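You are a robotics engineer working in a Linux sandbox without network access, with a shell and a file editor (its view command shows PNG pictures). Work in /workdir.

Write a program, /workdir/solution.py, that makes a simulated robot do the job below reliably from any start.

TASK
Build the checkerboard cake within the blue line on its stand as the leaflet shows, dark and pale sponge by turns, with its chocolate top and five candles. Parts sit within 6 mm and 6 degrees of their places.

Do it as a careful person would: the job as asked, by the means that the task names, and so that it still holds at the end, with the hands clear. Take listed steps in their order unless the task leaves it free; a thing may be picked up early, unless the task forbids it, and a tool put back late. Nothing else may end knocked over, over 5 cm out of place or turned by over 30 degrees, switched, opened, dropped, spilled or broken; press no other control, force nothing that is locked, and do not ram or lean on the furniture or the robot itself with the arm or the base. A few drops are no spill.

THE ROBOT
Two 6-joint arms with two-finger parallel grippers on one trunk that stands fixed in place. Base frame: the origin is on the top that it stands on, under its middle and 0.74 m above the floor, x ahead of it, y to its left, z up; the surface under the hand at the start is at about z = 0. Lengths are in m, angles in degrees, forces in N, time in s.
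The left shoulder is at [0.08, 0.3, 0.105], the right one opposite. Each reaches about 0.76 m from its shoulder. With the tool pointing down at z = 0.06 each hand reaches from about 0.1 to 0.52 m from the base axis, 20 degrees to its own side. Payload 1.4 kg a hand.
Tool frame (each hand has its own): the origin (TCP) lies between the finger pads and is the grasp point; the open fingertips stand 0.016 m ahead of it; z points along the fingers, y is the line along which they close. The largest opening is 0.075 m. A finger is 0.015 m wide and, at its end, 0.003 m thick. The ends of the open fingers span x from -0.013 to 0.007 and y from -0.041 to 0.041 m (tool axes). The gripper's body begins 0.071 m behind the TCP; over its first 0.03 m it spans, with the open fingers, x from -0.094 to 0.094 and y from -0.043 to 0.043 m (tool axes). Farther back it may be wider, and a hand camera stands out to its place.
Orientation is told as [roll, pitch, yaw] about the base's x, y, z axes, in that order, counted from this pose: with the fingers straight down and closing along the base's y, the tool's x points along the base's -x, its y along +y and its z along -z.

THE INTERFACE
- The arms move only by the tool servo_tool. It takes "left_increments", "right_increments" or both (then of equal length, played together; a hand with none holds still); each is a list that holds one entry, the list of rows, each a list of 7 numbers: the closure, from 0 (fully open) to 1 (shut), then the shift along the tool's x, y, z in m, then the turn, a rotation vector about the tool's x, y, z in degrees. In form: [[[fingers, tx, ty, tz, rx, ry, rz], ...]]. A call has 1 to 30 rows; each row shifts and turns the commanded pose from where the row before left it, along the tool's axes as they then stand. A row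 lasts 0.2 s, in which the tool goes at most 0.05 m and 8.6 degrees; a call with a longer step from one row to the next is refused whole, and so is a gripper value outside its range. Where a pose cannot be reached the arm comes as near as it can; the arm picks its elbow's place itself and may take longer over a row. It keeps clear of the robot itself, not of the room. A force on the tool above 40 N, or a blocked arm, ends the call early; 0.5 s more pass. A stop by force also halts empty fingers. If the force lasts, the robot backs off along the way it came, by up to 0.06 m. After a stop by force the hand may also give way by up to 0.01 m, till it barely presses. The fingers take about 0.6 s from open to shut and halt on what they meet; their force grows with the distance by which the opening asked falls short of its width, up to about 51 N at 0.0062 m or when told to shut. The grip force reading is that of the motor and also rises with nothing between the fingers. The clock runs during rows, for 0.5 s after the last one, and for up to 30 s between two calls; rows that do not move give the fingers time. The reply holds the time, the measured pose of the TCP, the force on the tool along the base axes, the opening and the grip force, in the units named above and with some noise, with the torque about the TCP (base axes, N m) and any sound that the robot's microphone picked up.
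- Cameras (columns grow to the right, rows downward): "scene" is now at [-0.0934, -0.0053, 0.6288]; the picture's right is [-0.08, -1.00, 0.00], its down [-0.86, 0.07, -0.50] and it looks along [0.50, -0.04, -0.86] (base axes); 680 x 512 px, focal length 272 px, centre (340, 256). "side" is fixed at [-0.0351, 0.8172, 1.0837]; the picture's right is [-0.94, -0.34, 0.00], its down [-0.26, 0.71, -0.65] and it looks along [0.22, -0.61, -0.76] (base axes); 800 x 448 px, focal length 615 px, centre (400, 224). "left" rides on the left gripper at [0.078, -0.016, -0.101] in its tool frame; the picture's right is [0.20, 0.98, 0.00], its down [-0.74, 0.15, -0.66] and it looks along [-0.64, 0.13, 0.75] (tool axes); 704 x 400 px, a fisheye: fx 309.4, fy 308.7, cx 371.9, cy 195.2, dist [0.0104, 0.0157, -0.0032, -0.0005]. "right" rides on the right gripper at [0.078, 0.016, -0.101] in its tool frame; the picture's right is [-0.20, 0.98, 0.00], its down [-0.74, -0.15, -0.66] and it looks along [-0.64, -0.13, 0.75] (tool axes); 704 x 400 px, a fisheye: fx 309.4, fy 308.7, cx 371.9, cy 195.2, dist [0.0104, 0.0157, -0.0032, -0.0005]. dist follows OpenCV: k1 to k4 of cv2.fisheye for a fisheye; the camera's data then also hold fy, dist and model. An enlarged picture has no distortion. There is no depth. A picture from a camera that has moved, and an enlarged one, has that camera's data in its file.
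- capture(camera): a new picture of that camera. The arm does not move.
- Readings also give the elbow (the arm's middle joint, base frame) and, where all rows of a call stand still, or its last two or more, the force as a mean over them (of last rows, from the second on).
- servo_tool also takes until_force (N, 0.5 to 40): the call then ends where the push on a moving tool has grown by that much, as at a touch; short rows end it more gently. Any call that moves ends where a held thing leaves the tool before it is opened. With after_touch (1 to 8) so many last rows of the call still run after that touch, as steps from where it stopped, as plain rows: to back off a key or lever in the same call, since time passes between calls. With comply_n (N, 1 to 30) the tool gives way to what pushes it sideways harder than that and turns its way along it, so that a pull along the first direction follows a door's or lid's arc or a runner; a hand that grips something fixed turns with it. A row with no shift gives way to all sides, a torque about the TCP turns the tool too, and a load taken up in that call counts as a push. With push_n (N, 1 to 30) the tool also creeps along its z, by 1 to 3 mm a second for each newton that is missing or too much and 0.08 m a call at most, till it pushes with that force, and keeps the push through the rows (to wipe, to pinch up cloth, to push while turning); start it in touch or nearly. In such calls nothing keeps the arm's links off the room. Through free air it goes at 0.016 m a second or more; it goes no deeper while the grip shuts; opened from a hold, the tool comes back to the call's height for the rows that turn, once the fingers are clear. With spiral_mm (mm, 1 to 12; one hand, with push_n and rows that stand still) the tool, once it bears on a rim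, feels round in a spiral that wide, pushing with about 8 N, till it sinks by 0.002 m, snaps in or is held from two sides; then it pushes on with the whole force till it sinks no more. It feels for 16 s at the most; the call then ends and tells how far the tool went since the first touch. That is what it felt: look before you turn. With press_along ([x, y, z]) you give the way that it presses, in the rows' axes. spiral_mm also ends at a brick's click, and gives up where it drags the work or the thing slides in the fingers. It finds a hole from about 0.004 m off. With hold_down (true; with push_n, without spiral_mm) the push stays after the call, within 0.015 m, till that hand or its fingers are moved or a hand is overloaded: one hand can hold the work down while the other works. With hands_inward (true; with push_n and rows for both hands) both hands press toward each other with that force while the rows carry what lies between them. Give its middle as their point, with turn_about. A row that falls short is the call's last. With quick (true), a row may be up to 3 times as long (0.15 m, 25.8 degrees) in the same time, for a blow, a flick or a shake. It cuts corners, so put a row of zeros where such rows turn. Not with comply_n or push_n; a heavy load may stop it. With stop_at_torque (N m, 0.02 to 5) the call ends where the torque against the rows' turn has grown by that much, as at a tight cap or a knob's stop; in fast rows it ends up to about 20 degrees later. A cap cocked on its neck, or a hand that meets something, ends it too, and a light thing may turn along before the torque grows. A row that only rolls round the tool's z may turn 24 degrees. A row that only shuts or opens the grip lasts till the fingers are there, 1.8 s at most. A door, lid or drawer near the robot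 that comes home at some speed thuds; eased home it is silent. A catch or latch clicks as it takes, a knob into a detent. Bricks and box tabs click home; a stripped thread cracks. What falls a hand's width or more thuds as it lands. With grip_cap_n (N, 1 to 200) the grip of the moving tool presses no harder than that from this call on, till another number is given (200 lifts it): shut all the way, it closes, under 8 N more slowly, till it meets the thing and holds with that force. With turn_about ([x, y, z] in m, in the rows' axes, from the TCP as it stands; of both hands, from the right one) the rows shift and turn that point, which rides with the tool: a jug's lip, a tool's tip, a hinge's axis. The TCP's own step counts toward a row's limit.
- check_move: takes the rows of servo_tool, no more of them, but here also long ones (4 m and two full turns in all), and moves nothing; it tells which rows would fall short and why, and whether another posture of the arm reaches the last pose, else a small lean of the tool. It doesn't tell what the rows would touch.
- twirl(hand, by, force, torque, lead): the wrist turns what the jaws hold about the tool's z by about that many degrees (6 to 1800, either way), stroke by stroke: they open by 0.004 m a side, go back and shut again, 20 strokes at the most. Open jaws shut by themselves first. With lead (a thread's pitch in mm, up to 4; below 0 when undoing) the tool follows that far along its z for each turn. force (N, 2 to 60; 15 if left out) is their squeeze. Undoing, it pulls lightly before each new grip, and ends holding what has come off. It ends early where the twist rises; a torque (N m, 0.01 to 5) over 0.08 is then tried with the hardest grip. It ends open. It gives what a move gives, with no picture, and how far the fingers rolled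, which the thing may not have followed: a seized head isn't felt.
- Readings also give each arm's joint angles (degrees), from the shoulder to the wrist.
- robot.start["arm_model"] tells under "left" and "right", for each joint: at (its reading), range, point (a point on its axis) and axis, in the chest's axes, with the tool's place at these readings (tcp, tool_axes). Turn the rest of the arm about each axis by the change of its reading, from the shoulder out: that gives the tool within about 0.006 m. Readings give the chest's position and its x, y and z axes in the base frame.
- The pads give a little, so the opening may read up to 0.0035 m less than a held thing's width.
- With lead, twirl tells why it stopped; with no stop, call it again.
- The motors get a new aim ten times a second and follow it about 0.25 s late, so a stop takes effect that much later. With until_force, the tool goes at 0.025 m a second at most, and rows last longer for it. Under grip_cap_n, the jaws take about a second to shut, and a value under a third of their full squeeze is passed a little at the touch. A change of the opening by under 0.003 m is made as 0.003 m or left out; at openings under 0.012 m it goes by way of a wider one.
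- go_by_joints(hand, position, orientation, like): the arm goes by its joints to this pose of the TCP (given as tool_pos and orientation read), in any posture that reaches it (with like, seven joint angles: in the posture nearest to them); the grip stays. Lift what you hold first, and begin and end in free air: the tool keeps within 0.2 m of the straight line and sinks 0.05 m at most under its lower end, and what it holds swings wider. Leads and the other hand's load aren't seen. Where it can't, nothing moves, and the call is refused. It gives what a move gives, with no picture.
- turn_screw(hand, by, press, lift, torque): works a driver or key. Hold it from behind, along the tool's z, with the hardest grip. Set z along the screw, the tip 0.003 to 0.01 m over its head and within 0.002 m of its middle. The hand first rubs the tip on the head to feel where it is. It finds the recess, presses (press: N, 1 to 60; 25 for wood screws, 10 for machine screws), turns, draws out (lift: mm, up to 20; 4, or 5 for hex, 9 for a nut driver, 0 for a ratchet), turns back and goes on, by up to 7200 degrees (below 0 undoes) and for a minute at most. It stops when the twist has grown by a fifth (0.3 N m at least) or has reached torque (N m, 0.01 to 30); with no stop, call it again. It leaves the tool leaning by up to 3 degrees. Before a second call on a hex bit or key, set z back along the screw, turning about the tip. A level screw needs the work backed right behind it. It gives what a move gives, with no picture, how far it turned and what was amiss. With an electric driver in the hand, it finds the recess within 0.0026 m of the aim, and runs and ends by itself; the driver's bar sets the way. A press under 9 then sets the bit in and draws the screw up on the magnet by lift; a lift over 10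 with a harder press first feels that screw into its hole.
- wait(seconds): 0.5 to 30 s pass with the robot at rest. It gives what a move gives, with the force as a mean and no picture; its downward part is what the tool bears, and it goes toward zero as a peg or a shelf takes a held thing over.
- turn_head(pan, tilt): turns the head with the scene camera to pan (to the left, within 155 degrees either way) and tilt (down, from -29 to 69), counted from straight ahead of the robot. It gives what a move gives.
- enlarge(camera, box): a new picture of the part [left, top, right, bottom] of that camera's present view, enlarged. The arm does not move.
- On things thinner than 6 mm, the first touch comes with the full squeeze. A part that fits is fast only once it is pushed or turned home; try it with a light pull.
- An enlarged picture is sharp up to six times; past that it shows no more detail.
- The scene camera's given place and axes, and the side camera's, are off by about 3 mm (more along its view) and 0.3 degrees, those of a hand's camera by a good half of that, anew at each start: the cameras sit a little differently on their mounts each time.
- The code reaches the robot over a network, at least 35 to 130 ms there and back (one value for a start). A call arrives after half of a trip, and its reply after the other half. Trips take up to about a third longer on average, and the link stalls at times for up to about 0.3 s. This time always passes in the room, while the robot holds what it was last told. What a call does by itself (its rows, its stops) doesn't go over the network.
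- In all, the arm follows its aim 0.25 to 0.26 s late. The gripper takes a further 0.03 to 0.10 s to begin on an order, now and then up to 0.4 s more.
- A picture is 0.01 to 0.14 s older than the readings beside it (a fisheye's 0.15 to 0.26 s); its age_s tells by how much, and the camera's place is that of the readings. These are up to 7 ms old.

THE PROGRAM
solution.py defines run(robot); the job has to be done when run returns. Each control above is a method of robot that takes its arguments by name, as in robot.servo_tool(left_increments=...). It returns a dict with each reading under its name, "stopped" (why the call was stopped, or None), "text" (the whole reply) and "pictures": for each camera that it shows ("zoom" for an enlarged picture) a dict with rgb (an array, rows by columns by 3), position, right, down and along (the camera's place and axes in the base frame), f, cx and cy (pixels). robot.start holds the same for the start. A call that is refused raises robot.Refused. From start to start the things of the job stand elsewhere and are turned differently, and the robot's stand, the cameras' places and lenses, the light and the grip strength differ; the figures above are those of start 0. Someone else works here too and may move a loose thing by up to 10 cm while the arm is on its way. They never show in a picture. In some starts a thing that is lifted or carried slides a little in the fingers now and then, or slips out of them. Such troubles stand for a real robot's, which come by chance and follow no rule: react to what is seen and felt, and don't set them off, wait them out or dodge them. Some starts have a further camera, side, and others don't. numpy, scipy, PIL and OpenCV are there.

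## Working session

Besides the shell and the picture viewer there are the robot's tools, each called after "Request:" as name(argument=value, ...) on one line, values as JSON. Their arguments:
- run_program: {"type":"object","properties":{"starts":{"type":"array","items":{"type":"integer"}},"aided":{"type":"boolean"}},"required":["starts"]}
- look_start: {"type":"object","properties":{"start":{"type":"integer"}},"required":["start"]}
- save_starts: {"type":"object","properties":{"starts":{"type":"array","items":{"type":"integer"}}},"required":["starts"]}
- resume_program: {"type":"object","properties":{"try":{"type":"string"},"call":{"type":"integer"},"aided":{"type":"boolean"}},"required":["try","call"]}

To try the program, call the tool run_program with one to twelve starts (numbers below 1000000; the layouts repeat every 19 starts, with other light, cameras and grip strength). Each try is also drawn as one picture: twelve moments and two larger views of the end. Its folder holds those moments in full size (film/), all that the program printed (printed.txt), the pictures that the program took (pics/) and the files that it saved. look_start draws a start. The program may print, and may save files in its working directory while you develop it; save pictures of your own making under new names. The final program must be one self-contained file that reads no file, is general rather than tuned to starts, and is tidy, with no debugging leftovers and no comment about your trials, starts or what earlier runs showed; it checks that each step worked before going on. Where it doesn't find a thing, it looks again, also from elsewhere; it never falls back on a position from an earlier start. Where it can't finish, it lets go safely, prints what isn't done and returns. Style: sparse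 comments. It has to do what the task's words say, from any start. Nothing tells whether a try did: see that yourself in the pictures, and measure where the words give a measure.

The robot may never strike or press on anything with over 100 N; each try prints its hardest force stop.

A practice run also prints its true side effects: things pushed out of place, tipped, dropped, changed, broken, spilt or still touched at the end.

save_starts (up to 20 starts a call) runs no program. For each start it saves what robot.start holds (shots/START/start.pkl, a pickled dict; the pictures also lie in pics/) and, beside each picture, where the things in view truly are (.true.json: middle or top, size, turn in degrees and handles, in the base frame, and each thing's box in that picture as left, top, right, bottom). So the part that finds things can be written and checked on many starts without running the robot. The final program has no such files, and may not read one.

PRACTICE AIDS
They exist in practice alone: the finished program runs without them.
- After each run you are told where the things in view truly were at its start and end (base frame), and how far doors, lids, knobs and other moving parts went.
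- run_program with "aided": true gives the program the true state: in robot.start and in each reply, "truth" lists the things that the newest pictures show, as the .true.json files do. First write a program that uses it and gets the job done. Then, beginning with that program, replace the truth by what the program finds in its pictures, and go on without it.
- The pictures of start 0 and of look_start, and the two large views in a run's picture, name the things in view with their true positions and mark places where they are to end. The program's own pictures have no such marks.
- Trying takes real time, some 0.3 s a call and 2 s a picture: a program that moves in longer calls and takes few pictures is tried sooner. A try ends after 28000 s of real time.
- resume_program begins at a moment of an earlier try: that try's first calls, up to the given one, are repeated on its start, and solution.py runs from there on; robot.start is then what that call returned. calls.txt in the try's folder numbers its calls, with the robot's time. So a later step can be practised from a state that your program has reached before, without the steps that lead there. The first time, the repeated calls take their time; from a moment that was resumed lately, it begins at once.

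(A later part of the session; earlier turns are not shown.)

```bash
cd /workdir; wc -l src/*.py; cat src/a_geom.py src/b_vision.py
```

```text
  159 src/a_geom.py
  380 src/b_vision.py
  238 src/c_arm.py
  193 src/d_table.py
  417 src/e_baker.py
   19 src/z_run.py
 1406 total
"""Builds the checkerboard cake: three sponge layers, the chocolate top and five candles.

The head camera maps the table. Every grasp and every placement is then measured in the hand camera by fitting
the parts' known shapes to their edges, because the arms' readings are too coarse for the fits between the parts.
"""
from collections import namedtuple
from contextlib import suppress

import cv2
import numpy as np
from scipy.ndimage import gaussian_filter1d, maximum_filter
from scipy.optimize import least_squares
from scipy.spatial.transform import Rotation

UP = np.array([0., 0., 1.])
DOWN = np.diag([-1., 1., -1.])
BOARD_Z, RACK_Z, PLATE_Z = 0.014, 0.019, 0.054
LAYER, BEVEL = 0.026, 0.002
SPONGE = {'large': (0.0487, 0.072), 'small': (0.0245, 0.0474), 'round': (0., 0.0234)}
LINE_R, PLATE_R = 0.0767, 0.096
DISC_R, DISC_H, KNOB_R, KNOB_H = 0.073, 0.005, 0.019, 0.023
HOLE_R, HOLE_H, HOLE_DEPTH = 0.00433, 0.0208, 0.0158
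HOLES = np.array([[0.0541 * np.cos(a), 0.0541 * np.sin(a), HOLE_H] for a in np.arange(5) * 0.4 * np.pi])
CANDLE_R, CANDLE_L, SOCKET = 0.00392, 0.07, 0.018
STRIPE, BLUE_SHARE = 0.0152, 0.6

# Upright tubes (x, y, inner radius, outer radius, foot, top) that make up each thing.
TUBES = {kind: [(0, 0, r, R, BEVEL, LAYER - BEVEL), (0, 0, r and r + BEVEL, R - BEVEL, 0, LAYER)]
         for kind, (r, R) in SPONGE.items()}
TUBES['stand'] = [(0, 0, 0, PLATE_R, BOARD_Z - PLATE_Z, 0)]
TUBES['top'] = [(0, 0, 0, DISC_R, 0, DISC_H), (0, 0, 0, KNOB_R, 0, KNOB_H), (0, 0, 0, 0.008, 0, KNOB_H + 0.004)]
TUBES['top'] += [(x, y, 0, r, 0, h) for x, y, _ in HOLES for r, h in ((0.013, 0.013), (0.008, HOLE_H))]
TUBES['candle'] = [(0, 0, 0, CANDLE_R, 0, CANDLE_L - 0.001), (0, 0, 0, 0.0005, 0, CANDLE_L + 0.007)]
TUBES['hole'] = [(0, 0, HOLE_R, HOLE_R + 0.001, 0, HOLE_DEPTH)]
TUBES['post'] = [(0, 0, 0, 0.045, 0, 0.15)]
NOUNS = {'large': 'large ring', 'small': 'small ring'}


class Trouble(Exception):
    """A step did not work."""


def norm(v):
    return np.linalg.norm(v, axis=-1)


def unit(v):
    return v / np.maximum(norm(v), 1e-12)[..., None]


def ramp(x, lo, hi):
    return np.clip((x - lo) / (hi - lo), 0, 1)


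def wrap(degrees, period=360):
    return (degrees + period / 2) % period - period / 2


def turn(v):
    return Rotation.from_rotvec(v).as_matrix()


def turn_vector(R):
    return Rotation.from_matrix(R).as_rotvec()


def angle(a, b):
    return np.degrees(np.arctan2(norm(np.cross(a, b)), np.dot(a, b)))


def align(a, b):
    """The smallest rotation that takes direction a to direction b."""
    return turn(unit(np.cross(a, b)) * np.radians(angle(a, b)))


def heading(v):
    return np.degrees(np.arctan2(v[1], v[0]))


def attitude(yaw, lean):
    """Tool axes, with the fingers leaning away from the hand's camera."""
    return Rotation.from_euler('yz', [-lean, yaw], degrees=True).as_matrix() @ DOWN


class Pose:
    def __init__(self, p, R=np.eye(3)):
        self.p, self.R = np.array(p, float), np.array(R, float)

    def __mul__(self, other):
        return Pose(self.at(other.p), self.R @ other.R)

    @property
    def axis(self):
        return self.R[:, 2]

    def at(self, points):
        return self.p + np.asarray(points) @ self.R.T

    def local(self, points):
        return (np.asarray(points) - self.p) @ np.linalg.inv(self.R).T

    def inverse(self):
        return Pose(self.local(0 * UP), np.linalg.inv(self.R))

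    def shifted(self, step):
        return Pose(self.p + step, self.R)

    def spun(self, degrees):
        return Pose(self.p, self.R @ turn(UP * np.radians(degrees)))

    def towards(self, other, share):
        return Pose(self.p + share * (other.p - self.p), self.R @ turn(share * turn_vector(self.R.T @ other.R)))


class Thing:
    """A part, with the pose of the middle of its foot (for the stand: of its plate)."""

    def __init__(self, kind, tone, pose):
        self.kind, self.tone, self.pose = kind, tone, pose

    def __str__(self):
        return f'{self.tone} {NOUNS.get(self.kind, self.kind)}' if self.tone else self.kind

    def put(self, pose):
        return Thing(self.kind, self.tone, pose)

    @property
    def radius(self):
        return TUBES[self.kind][0][3]

    def gap(self, points):
        """Distance of each point from the thing."""
        P = self.pose.local(points)
        x, y, r, R, z0, z1 = np.array(TUBES[self.kind]).T
        rho = np.hypot(P[..., :1] - x, P[..., 1:2] - y)
        side = np.maximum(rho - R, np.where(r > 0, r - rho, -1))
        along = np.maximum(P[..., 2:] - z1, z0 - P[..., 2:])
        return (np.hypot(np.maximum(side, 0), np.maximum(along, 0)) + np.minimum(np.maximum(side, along), 0)).min(-1)

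    def entry(self, eye, points, slack=0.0004):
        """Where the line from the eye through each point enters the thing: 1 is at the point, infinity is never."""
        o = self.pose.local(eye)
        dx, dy, dz = (self.pose.local(points) - o).T[..., None] + 1e-9
        x, y, r, R, z0, z1 = np.array(TUBES[self.kind]).T
        a, b = (z0 + slack - o[2]) / dz, (z1 - slack - o[2]) / dz
        flat = dx ** 2 + dy ** 2
        middle = ((x - o[0]) * dx + (y - o[1]) * dy) / flat
        miss = (o[0] + middle * dx - x) ** 2 + (o[1] + middle * dy - y) ** 2
        inner, outer = (np.sqrt(np.maximum(radius ** 2 - miss, 0) / flat) for radius in (r + slack * (r > 0), R - slack))
        start, end = np.maximum(np.minimum(a, b), middle - outer), np.minimum(np.maximum(a, b), middle + outer)
        start = np.where(abs(start - middle) < inner, middle + inner, start)
        return np.where((start < end) & (end > 0), start, np.inf).min(1)

    def hull(self):
        a = np.linspace(0, 2 * np.pi, 8 if self.kind == 'candle' else 32, endpoint=False)
        _, _, _, R, z0, z1 = TUBES[self.kind][0]
        return self.pose.at(np.vstack([np.c_[R * np.cos(a), R * np.sin(a), z + 0 * a] for z in (z0, z1)]))


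# ---------------------------------------------------------------- vision

COARSE = (0.008, 0.005, 0.003, 0.0015, 0.001)
FINE = (0.003, 0.002, 0.001, 0.0007, 0.0005)


class View:
    """One picture with its camera's pose and colour cues."""

    def __init__(self, picture, gain=np.ones(3), pose=None):
        self.rgb, self.gain = np.asarray(picture['rgb']), gain
        self.pose = pose or camera_pose(picture)
        self.eye = self.pose.p
        self.f = np.array([picture['f'], picture.get('fy', picture['f'])])
        self.centre = np.array([picture['cx'], picture['cy']]) - 0.5
        self.dist = picture['dist'] if picture.get('model') == 'fisheye' else None
        self.image = cv2.GaussianBlur(self.rgb.astype(np.float32), (0, 0), 0.7)
        self.free = np.zeros(self.rgb.shape[:2], np.uint8)
        self.free[3:-3, 3:-3] = 1
        if self.dist is not None:
            rows, cols = np.indices(self.free.shape)
            self.free[np.hypot(cols - self.centre[0], rows - self.centre[1]) > 1.11 * self.f[0]] = 0
        self.cues = None
        self.number = Log.me.pic if Log.me else 0  #dev

    def project(self, points):
        q = self.pose.local(points)
        if self.dist is None:
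            return q[..., :2] / np.maximum(q[..., 2:], 1e-3) * self.f + self.centre
        r = np.maximum(norm(q[..., :2]), 1e-9)
        a = np.arctan2(r, q[..., 2])
        return q[..., :2] * (a * np.polyval([*self.dist[::-1], 1], a * a) / r)[..., None] * self.f + self.centre

    def rays(self, uv):
        m = (np.asarray(uv, float) - self.centre) / self.f
        r = np.maximum(norm(m), 1e-9)
        a = np.arctan(r) if self.dist is None else r
        for _ in range(0 if self.dist is None else 8):
            a = r / np.polyval([*self.dist[::-1], 1], a * a)
        return np.concatenate([m * (np.sin(a) / r)[..., None], np.cos(a)[..., None]], -1) @ self.pose.R.T

    def cover(self, blocks, margin=0.002):
        """Marks what lies behind these convex blocks as unseen."""
        for block in blocks:
            if self.pose.local(block)[:, 2].min() > 0.01:
                hull = cv2.convexHull(np.int32(np.clip(self.project(block), -9000, 9000)))
                cv2.fillConvexPoly(self.free, hull, 0)
                width = 2 * margin * self.f[0] / norm(block.mean(0) - self.eye)
                cv2.polylines(self.free, [hull], True, 0, int(np.clip(width, 1, 60)))

    def seen(self, uv):
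        return sample(self.free, uv, cv2.INTER_NEAREST) > 0

    def cue(self, name):
        if self.cues is None:
            image = cv2.GaussianBlur(self.image, (0, 0), 0.7) * np.float32(self.gain)
            L, A, B = cv2.split(cv2.cvtColor(np.clip(image / 255, 0, 1), cv2.COLOR_RGB2Lab))
            r, g, b = cv2.split(np.log(image + 6))
            self.cues = {'dark': ramp(r - g - 0.55 * (g - b), 0.09, 0.18) * ramp(L, 50, 42) * ramp(g - b, -0.02, 0.08),
                         'pale': ramp(2 * g - r - b, 0.18, 0.32) * ramp(L, 6, 16),
                         'pink': ramp(A - 1.2 * B, 6, 12) * ramp(A, 12, 17),
                         'blue': ramp(b - r, -0.05, 0.2),
                         'knob': r + b - 2 * g,
                         'stripe': b - r,
                         'line': np.float32(2.5) * (b - r),
                         'glaze': np.float32(-1.2) * g,
                         'shade': np.float32(-1.6) * g}
        return self.cues[name]


def camera_pose(picture):
    u, _, vt = np.linalg.svd(np.array([picture['right'], picture['down'], picture['along']], float).T)
    return Pose(picture['position'], u @ vt)


def sample(image, uv, how=cv2.INTER_LINEAR):
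    flat = np.float32(uv).reshape(-1, 2)
    padded = np.zeros((len(flat) // 512 + 1, 512, 2), np.float32)
    padded.reshape(-1, 2)[:len(flat)] = flat
    values = cv2.remap(image, padded, None, how, borderMode=cv2.BORDER_REPLICATE)
    return values.reshape(-1, *image.shape[2:])[:len(flat)].reshape(np.shape(uv)[:-1] + image.shape[2:])


def ground_points(x, y, z):
    X, Y = np.meshgrid(x, y, indexing='ij')
    return np.stack([X, Y, np.full(X.shape, z)], -1)


def white_balance(view, y):
    """Gains that bring the wood around this part of the table to a standard colour."""
    uv = view.project(ground_points(np.arange(0.22, 0.52, 0.004), np.arange(y - 0.3, y + 0.3, 0.004), BOARD_Z))
    c = sample(view.image, uv)[view.seen(uv)] + 1
    red, yellow = np.log(c[:, 0] / c[:, 1]), np.log(c[:, 1] / c[:, 2])
    wood = c[(c[:, 1] > 120) & (c[:, 0] < 245) & (yellow > 0.18) & (yellow < 0.47) & (red > 0) & (red < 0.4)]
    if len(wood) < 100:
        return view.gain
    gain = np.array([190, 160, 118]) / np.median(wood, 0)
    return gain / gain[1]


def spokes(count):
    a = np.linspace(0, 2 * np.pi, count, endpoint=False)
    return np.c_[np.cos(a), np.sin(a), 0 * a]


def contour(profile, eye, count):
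    """Points, tangents and outward directions where a turned (r, z) profile is seen against what lies behind."""
    u = spokes(count)
    profile = np.array(profile, float)
    faces = unit((np.roll(profile, -1, 0) - profile)[:, ::-1] * [1, -1])
    found = []
    for (r, z), before, after in zip(profile, np.roll(faces, 1, 0), faces):
        P = r * u + z * UP
        m, n = before[0] * u + before[1] * UP, after[0] * u + after[1] * UP
        edge = (((eye - P) * m).sum(1) * ((eye - P) * n).sum(1) < 0) & (r > 0)
        found.append(np.stack([P, np.cross(UP, u), m + n], 1)[edge])
    return np.concatenate(found)


def circle(centre, r, count):
    u = spokes(count)
    return np.stack([centre + r * u, np.cross(UP, u), u], 1)


def flanks(r, heights, eye):
    d = max(norm(eye[:2]), 1.01 * r)
    a = np.arctan2(eye[1], eye[0]) + np.array([1, -1]) * np.arccos(r / d)
    return np.array([[r * u + z * UP, UP, u] for u in np.c_[np.cos(a), np.sin(a), [0, 0]] for z in heights])


def winding(points):
    """Where points on a candle lie in the period of its two spiral stripes, which begins with the blue."""
    return (points[..., 2] / STRIPE - np.arctan2(points[..., 1], points[..., 0]) / np.pi) % 1


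def candle_edges(eye, low):
    """The borders of the blue on a candle, from this height on."""
    a = np.arctan2(eye[1], eye[0]) + np.radians(np.arange(-56, 57, 14))
    u = np.c_[np.cos(a), np.sin(a), 0 * a]
    stripes = np.concatenate([
        np.stack([CANDLE_R * u + np.outer(STRIPE * (k + edge + a / np.pi), UP),
                  CANDLE_R * np.cross(UP, u) + STRIPE / np.pi * UP, side * UP + 0 * u], 1)
        for k in range(-2, 7) for edge, side in ((0, -1), (BLUE_SHARE, 1))])
    rim = np.concatenate([flanks(CANDLE_R, np.arange(0.001, CANDLE_L - 0.002, 0.001), eye), contour(
        [(0, 0), (CANDLE_R, 0), (CANDLE_R, CANDLE_L - 0.0015), (0.0022, CANDLE_L), (0, CANDLE_L)], eye, 48)])
    stripes = stripes[abs(stripes[:, 0, 2] - CANDLE_L / 2 + 0.001) < CANDLE_L / 2 - 0.002]
    edges = np.concatenate([stripes, rim[abs(winding(rim[:, 0]) - BLUE_SHARE / 2) < BLUE_SHARE / 2 - 0.07]])
    return edges[edges[:, 0, 2] >= low]


def outline(thing, eye, held):
    """The thing's edges in its own axes, as (colour cue, edges). The hand shades the top of a round that it holds."""
    if thing.kind == 'stand':
        return [('line', circle(0 * UP, LINE_R, 150))]
    if thing.kind == 'top':
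        knob = contour([(0, DISC_H), (KNOB_R, DISC_H), (KNOB_R, KNOB_H), (0, KNOB_H)], eye, 48)
        disc = contour([(0, 0.0013), (DISC_R, 0.0013), (DISC_R, DISC_H), (0, DISC_H)], eye, 90)
        return [('glaze', disc), ('shade', np.concatenate([circle(h, HOLE_R, 20) for h in HOLES])),
                ('knob', np.concatenate([knob, flanks(KNOB_R, np.linspace(0.008, 0.02, 6), eye)]))]
    if thing.kind == 'hole':
        return [('shade', circle(HOLE_DEPTH * UP, HOLE_R, 48))]
    if thing.kind == 'candle':
        return [('stripe', candle_edges(eye, 0 if held else SOCKET))]
    r, R = SPONGE[thing.kind]
    b, h = BEVEL, LAYER
    inner = [(r + b, h), (r, h - b), (r, b), (r + b, 0)] if r else [(0, h), (0, 0)]
    edges = contour([(R - b, 0), (R, b), (R, h - b), (R - b, h)] + inner, eye, 96)
    edges = [(thing.tone, np.concatenate([edges, flanks(R, np.linspace(0.005, h - 0.005, 5), eye)]))]
    if held and not r:
        crease = circle(h * UP, R - b, 72)
        edges.append(('shade', crease[crease[:, 2, :2] @ unit(eye[:2]) > 0.55]))
    return edges


def find_edges(view, cue, uv, out, reach, scale):
    """Offset along `out` of the best edge near each point, and how clear it is."""
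    width = np.clip(0.0026 * np.median(scale), 2.5, 12) if cue == 'line' else 2.5
    k = int(round(2 * width))
    t = np.arange(-np.ceil(reach.max() + width + 2), np.ceil(reach.max() + width + 2) + 0.1, 0.5)
    path = uv[:, None] + out[:, None] * t[:, None]
    member = gaussian_filter1d(sample(view.cue(cue), path), 1.5, axis=1)
    inside, outside = np.roll(member, k, 1), np.roll(member, -k, 1)
    if cue == 'line':
        member = gaussian_filter1d(member, 0.3 * k, axis=1)
        clear = np.clip(member - np.maximum(inside, outside), 0, 1)
        peak = member - (inside + outside) / 2
        score = clear
    else:
        clear = np.clip(inside - outside, 0, 1)
        peak = norm(gaussian_filter1d(sample(view.image, path), 1.4, axis=1, order=1))
        score = np.sqrt(peak) * (0.02 + clear)
    score = score * (abs(t) <= reach[:, None]) * np.exp(-0.5 * (t / reach[:, None]) ** 2) * view.seen(path)
    n, i = np.arange(len(uv)), np.clip(score.argmax(1), 1, len(t) - 2)
    for _ in range(3):
        i = np.clip(i + (peak[n, i + 1] > peak[n, i]) * 1 - (peak[n, i - 1] > peak[n, i]), 1, len(t) - 2)
    a, b, c = peak[n, i - 1], peak[n, i], peak[n, i + 1]
    return t[i] + 0.25 * np.clip((a - c) / np.minimum(a - 2 * b + c, -1e-9), -2, 2), ramp(clear[n, i], 0.08, 0.4)


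def backed(eye, points, things, tone):
    """Whether the first thing that is seen in the direction of each point has this tone."""
    depths = [np.full(len(points), 1e9)] + [thing.entry(eye, points) for thing in things]
    return np.array([False] + [thing.tone == tone for thing in things])[np.argmin(depths, 0)]


def match(view, things, others, reach, held=False):
    """Visible edge points of the things, each with the picture's edge that belongs to it."""
    rows, scene = [], [*things, *others]
    for thing in things:
        for cue, edges in outline(thing, thing.pose.local(view.eye), held):
            P, along, away = thing.pose.at(edges[:, 0]), edges[:, 1] @ thing.pose.R.T, edges[:, 2] @ thing.pose.R.T
            uv = view.project(P)
            shown = view.seen(uv) & (view.pose.local(P)[:, 2] > 0.02)
            for other in scene:
                shown &= other.entry(view.eye, P) >= 1
            if cue in ('dark', 'pale', 'glaze'):
                step = unit(np.cross(along, P - view.eye))
                step *= 0.0015 * np.sign((step * away).sum(1, keepdims=True))
                shown &= ~backed(view.eye, P + step, scene, thing.tone)
                shown &= ~backed(view.eye, P - step, [other for other in scene if other is not thing], thing.tone)
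            if not shown.any():
                continue
            P, along, away, uv = P[shown], along[shown], away[shown], uv[shown]
            out = unit(view.project(P + 1e-4 * along) - uv)[:, ::-1] * [1, -1]
            out *= np.sign(((view.project(P + 1e-4 * away) - uv) * out).sum(1, keepdims=True))
            scale = view.f[0] / norm(P - view.eye)
            offset, clear = find_edges(view, cue, uv, out, np.maximum(reach * scale, 1.5), scale)
            rows.append(np.c_[P, uv + out * offset[:, None], out, clear, scale])
    return np.concatenate(rows) if rows else np.zeros((0, 9))


def squashed(jaws, share):
    """The map that shrinks a soft thing to this share of its size along the line on which the jaws close."""
    return jaws * Pose(0 * UP, np.diag([1, share, 1])) * jaws.inverse()


class Fit:
    """Moves things as one body till their edges lie on those of the pictures.

    `shift` (m) and `tilt` (degrees) say how far the first thing may be from where it was thought to be.
    A soft thing that is held in `jaws` looks squashed to about the share `squash`, which is fitted too.
    """

    def __init__(self, views, things, others=(), shift=0.01, tilt=5., reaches=COARSE, jaws=None, squash=None):
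        keep_fit(self, views, things, others, shift, tilt, reaches, jaws, squash)  #dev
        start = things[0].pose
        spin = {'top': 10., 'candle': 80 * np.min(shift) / STRIPE}.get(things[0].kind, 0.01)
        sigma = np.r_[shift * np.ones(3), np.radians([tilt, tilt, spin]), 12 * np.max(shift)]
        x = np.zeros(7)
        self.things, self.squash, self.quality, self.count, self.spread = things, squash, 0., 0, np.ones(7)

        def motion(x, shown=True):
            moved = start * Pose(x[:3], turn(x[3:6])) * start.inverse()
            return squashed(jaws, squash + x[6]) * moved if squash and shown else moved

        def misses(x):
            uv = np.concatenate([view.project(motion(x).at(P)) for view, P in zip(views, points)])
            return ((uv - data[:, 3:5]) * data[:, 5:7]).sum(1)

        for reach in reaches:
            moved = [thing.put(motion(x) * thing.pose) for thing in things]
            found = [match(view, moved, others, reach, bool(jaws)) for view in views]
            data, points = np.concatenate(found), [motion(x).local(rows[:, :3]) for rows in found]
            if len(data) < 12:
                return
            noise = np.maximum(0.5, 0.25 * reach * data[:, 8])
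            for _ in range(5):
                e = misses(x)
                J = np.array([misses(x + 1e-6 * step) - e for step in np.eye(7)]).T / 1e-6
                w = data[:, 7] / (1 + (e / noise) ** 2) / (2 * noise) ** 2
                information = J.T @ (J * w[:, None]) + np.diag(sigma ** -2.)
                x = x - np.linalg.solve(information, J.T @ (w * e) + x / sigma ** 2)
        self.things, self.squash = [thing.put(motion(x, False) * thing.pose) for thing in things], squash and squash + x[6]
        good = data[:, 7] * (abs(misses(x)) < np.maximum(1., 0.0005 * data[:, 8]))
        self.quality, self.count = good.mean(), good.sum()
        self.spread = np.sqrt(np.diag(np.linalg.inv(information)))

    @property
    def pose(self):
        return self.things[0].pose


def candidates(view, kind, tone, centre, span, foot, most=4):
    """Places on a level where the picture shows something like this thing, the best first."""
    cue, R, low, high = {'stand': ('blue', LINE_R, 0, 0), 'top': ('pink', KNOB_R, DISC_H, KNOB_H)}.get(kind) or (
        tone, SPONGE[kind][1], 0, LAYER)
    z, cell, step, band = foot + (low + high) / 2, 0.0015, 0.003, 0.005
    corner = centre[:2] - span - R - 0.05
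    size = 2 * (span + R + 0.05)
    uv = view.project(ground_points(*(c + np.arange(0, size, cell) for c in corner), z))
    seen = np.float32(view.seen(uv))
    member = sample(view.cue(cue), uv) * seen
    C = ground_points(*(c + np.arange(-span, span, step) for c in centre[:2]), z)[..., :2]
    shear = (C - view.eye[:2]) / max(view.eye[2] - z, 0.02) * (high - low) / 2
    if kind == 'stand':
        member = cv2.GaussianBlur(cv2.dilate(member, np.ones((4, 4))), (0, 0), 1)
    total, shown = 0, 0
    for u in spokes(24)[:, :2]:
        rim = C + R * u + shear * np.sign(shear @ u)[..., None] - corner
        inner, outer = (((rim + k * band * u) / cell)[..., ::-1] for k in ((0, 2.5) if kind == 'stand' else (-1, 1)))
        both = sample(seen, inner) * sample(seen, outer)
        total, shown = total + both * (sample(member, inner) - sample(member, outer)), shown + both
    score = gaussian_filter1d(gaussian_filter1d(total / np.maximum(shown, 12), 1, axis=0), 1, axis=1)
    peaks = np.argwhere((score == maximum_filter(score, 9)) & (score > 0.25))
    return sorted(((score[i, j], np.r_[C[i, j], foot]) for i, j in peaks), key=lambda c: -c[0])[:most]


def top_turn(view, pose):
    """The pose turned so that its rosettes lie on the bright spots."""
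    options = [pose * Pose(0 * UP, turn(UP * np.radians(a))) for a in range(-36, 36, 3)]
    dots = np.concatenate([h + 0.008 * spokes(8) - 0.005 * UP for h in HOLES])
    uvs = [view.project(option.at(dots)) for option in options]
    return options[int(np.argmax([(sample(view.image[..., 1], uv) * view.seen(uv)).sum() for uv in uvs]))]


def detect(view, kind, tone, centre, span, feet, others=(), most=4, tilt=4.):
    """All things of this kind within `span` of `centre` that stand on one of these levels, the clearest first."""
    found = []
    for _, p in sorted((c for z in feet for c in candidates(view, kind, tone, centre, span, z, most)),
                       key=lambda c: -c[0])[:most + len(feet) - 1]:
        pose = top_turn(view, Pose(p)) if kind == 'top' else Pose(p)
        fit = Fit([view], [Thing(kind, tone, pose)], others, 0.015, max(tilt, 10. * (kind == 'small')),
                  (0.012, 0.008, 0.005, 0.003, 0.002, 0.0015, 0.001))
        if fit.quality > 0.5 and fit.count > 30:
            found.append(fit)
    found.sort(key=lambda fit: -fit.quality)
    return [a for i, a in enumerate(found) if all(norm(a.pose.p - b.pose.p) > 0.03 for b in found[:i])]


def wound(view, pose, free):
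    """The candle's pose, spun till its stripes lie on those of the picture and, if its foot is free, slid to that."""
    eye = pose.local(view.eye)
    a, z = np.meshgrid(np.arctan2(eye[1], eye[0]) + np.linspace(-0.9, 0.9, 9), np.arange(-0.012, CANDLE_L - 0.003, 0.0003))
    P = np.stack([CANDLE_R * np.cos(a), CANDLE_R * np.sin(a), z], -1)
    uv = view.project(pose.at(P))
    blue = (sample(view.cue('blue'), uv) - 0.5) * view.seen(uv)
    phase = np.angle((blue * (z > (0.004 if free else SOCKET)) * np.exp(2j * np.pi * winding(P))).sum()) / (2 * np.pi)
    gain = (blue * (abs(wrap(winding(P) - phase, 1)) < BLUE_SHARE / 2 - 0.05) * (z < 0.012)).sum(1)
    foot = z[np.cumsum(gain).argmin(), 0] * free
    return (pose * Pose(foot * UP)).spun(180 * (foot / STRIPE - phase + BLUE_SHARE / 2))


def fit_part(views, thing, others, shift, tilt, jaws=None, squash=None, wind=True):
    if thing.kind != 'candle':
        return Fit(views, [thing], others, shift, tilt, COARSE, jaws, squash)
    pose = wound(views[-1], thing.pose, bool(jaws)) if wind else thing.pose
    return Fit(views, [thing.put(pose)], others, shift, tilt, FINE, jaws)


def upright_candles(view, centre, span, foot):
    """Upright candles whose feet are at this height, as (score, thing), the clearest first."""
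    C = ground_points(*(c + np.arange(-span, span, 0.0015) for c in centre[:2]), foot)
    across = unit(np.cross(UP, C - view.eye))
    blue = cv2.GaussianBlur(view.cue('blue'), (0, 0), 1)

    def mean(heights, offset=0.):
        uv = view.project((C + offset * across)[..., None, :] + np.outer(heights, UP))
        return (sample(blue, uv) * view.seen(uv)).mean(-1)

    body = np.linspace(SOCKET, CANDLE_L, 24)
    beyond = np.r_[np.linspace(-0.006, 0.006, 4), CANDLE_L + np.linspace(0.007, 0.019, 4)]
    score = mean(body, 0.0015) + mean(body, -0.0015) - mean(body, 0.008) - mean(body, -0.008) - mean(beyond)
    score = np.minimum(score, 3 * np.minimum(mean(body[:12]), mean(body[12:])))
    peaks = np.argwhere((score == maximum_filter(score, 25)) & (score > 0.45))
    return sorted(((score[i, j], Thing('candle', None, Pose(C[i, j]))) for i, j in peaks), key=lambda c: -c[0])


def colour_share(view, thing, others):
    """How much of the sponge's upper face has its colour in the picture."""
    r, R = SPONGE[thing.kind]
    P = thing.pose.at(np.concatenate([rho * spokes(40) + LAYER * UP for rho in np.linspace(r + 0.005, R - 0.005, 4)]))
    uv = view.project(P)
    shown = view.seen(uv) & np.all([other.entry(view.eye, P) >= 1 for other in (thing, *others)], 0)
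    return 1 - ((sample(view.cue(thing.tone), uv) < 0.3) & shown).sum() / max(shown.sum(), 1)


def levelled(pose, eye, z):
    """The pose made level and slid along the line of sight to this height."""
    ray = pose.p - eye
    return Pose(pose.p + ray * (z - pose.p[2]) / ray[2], align(pose.axis, UP) @ pose.R)
```

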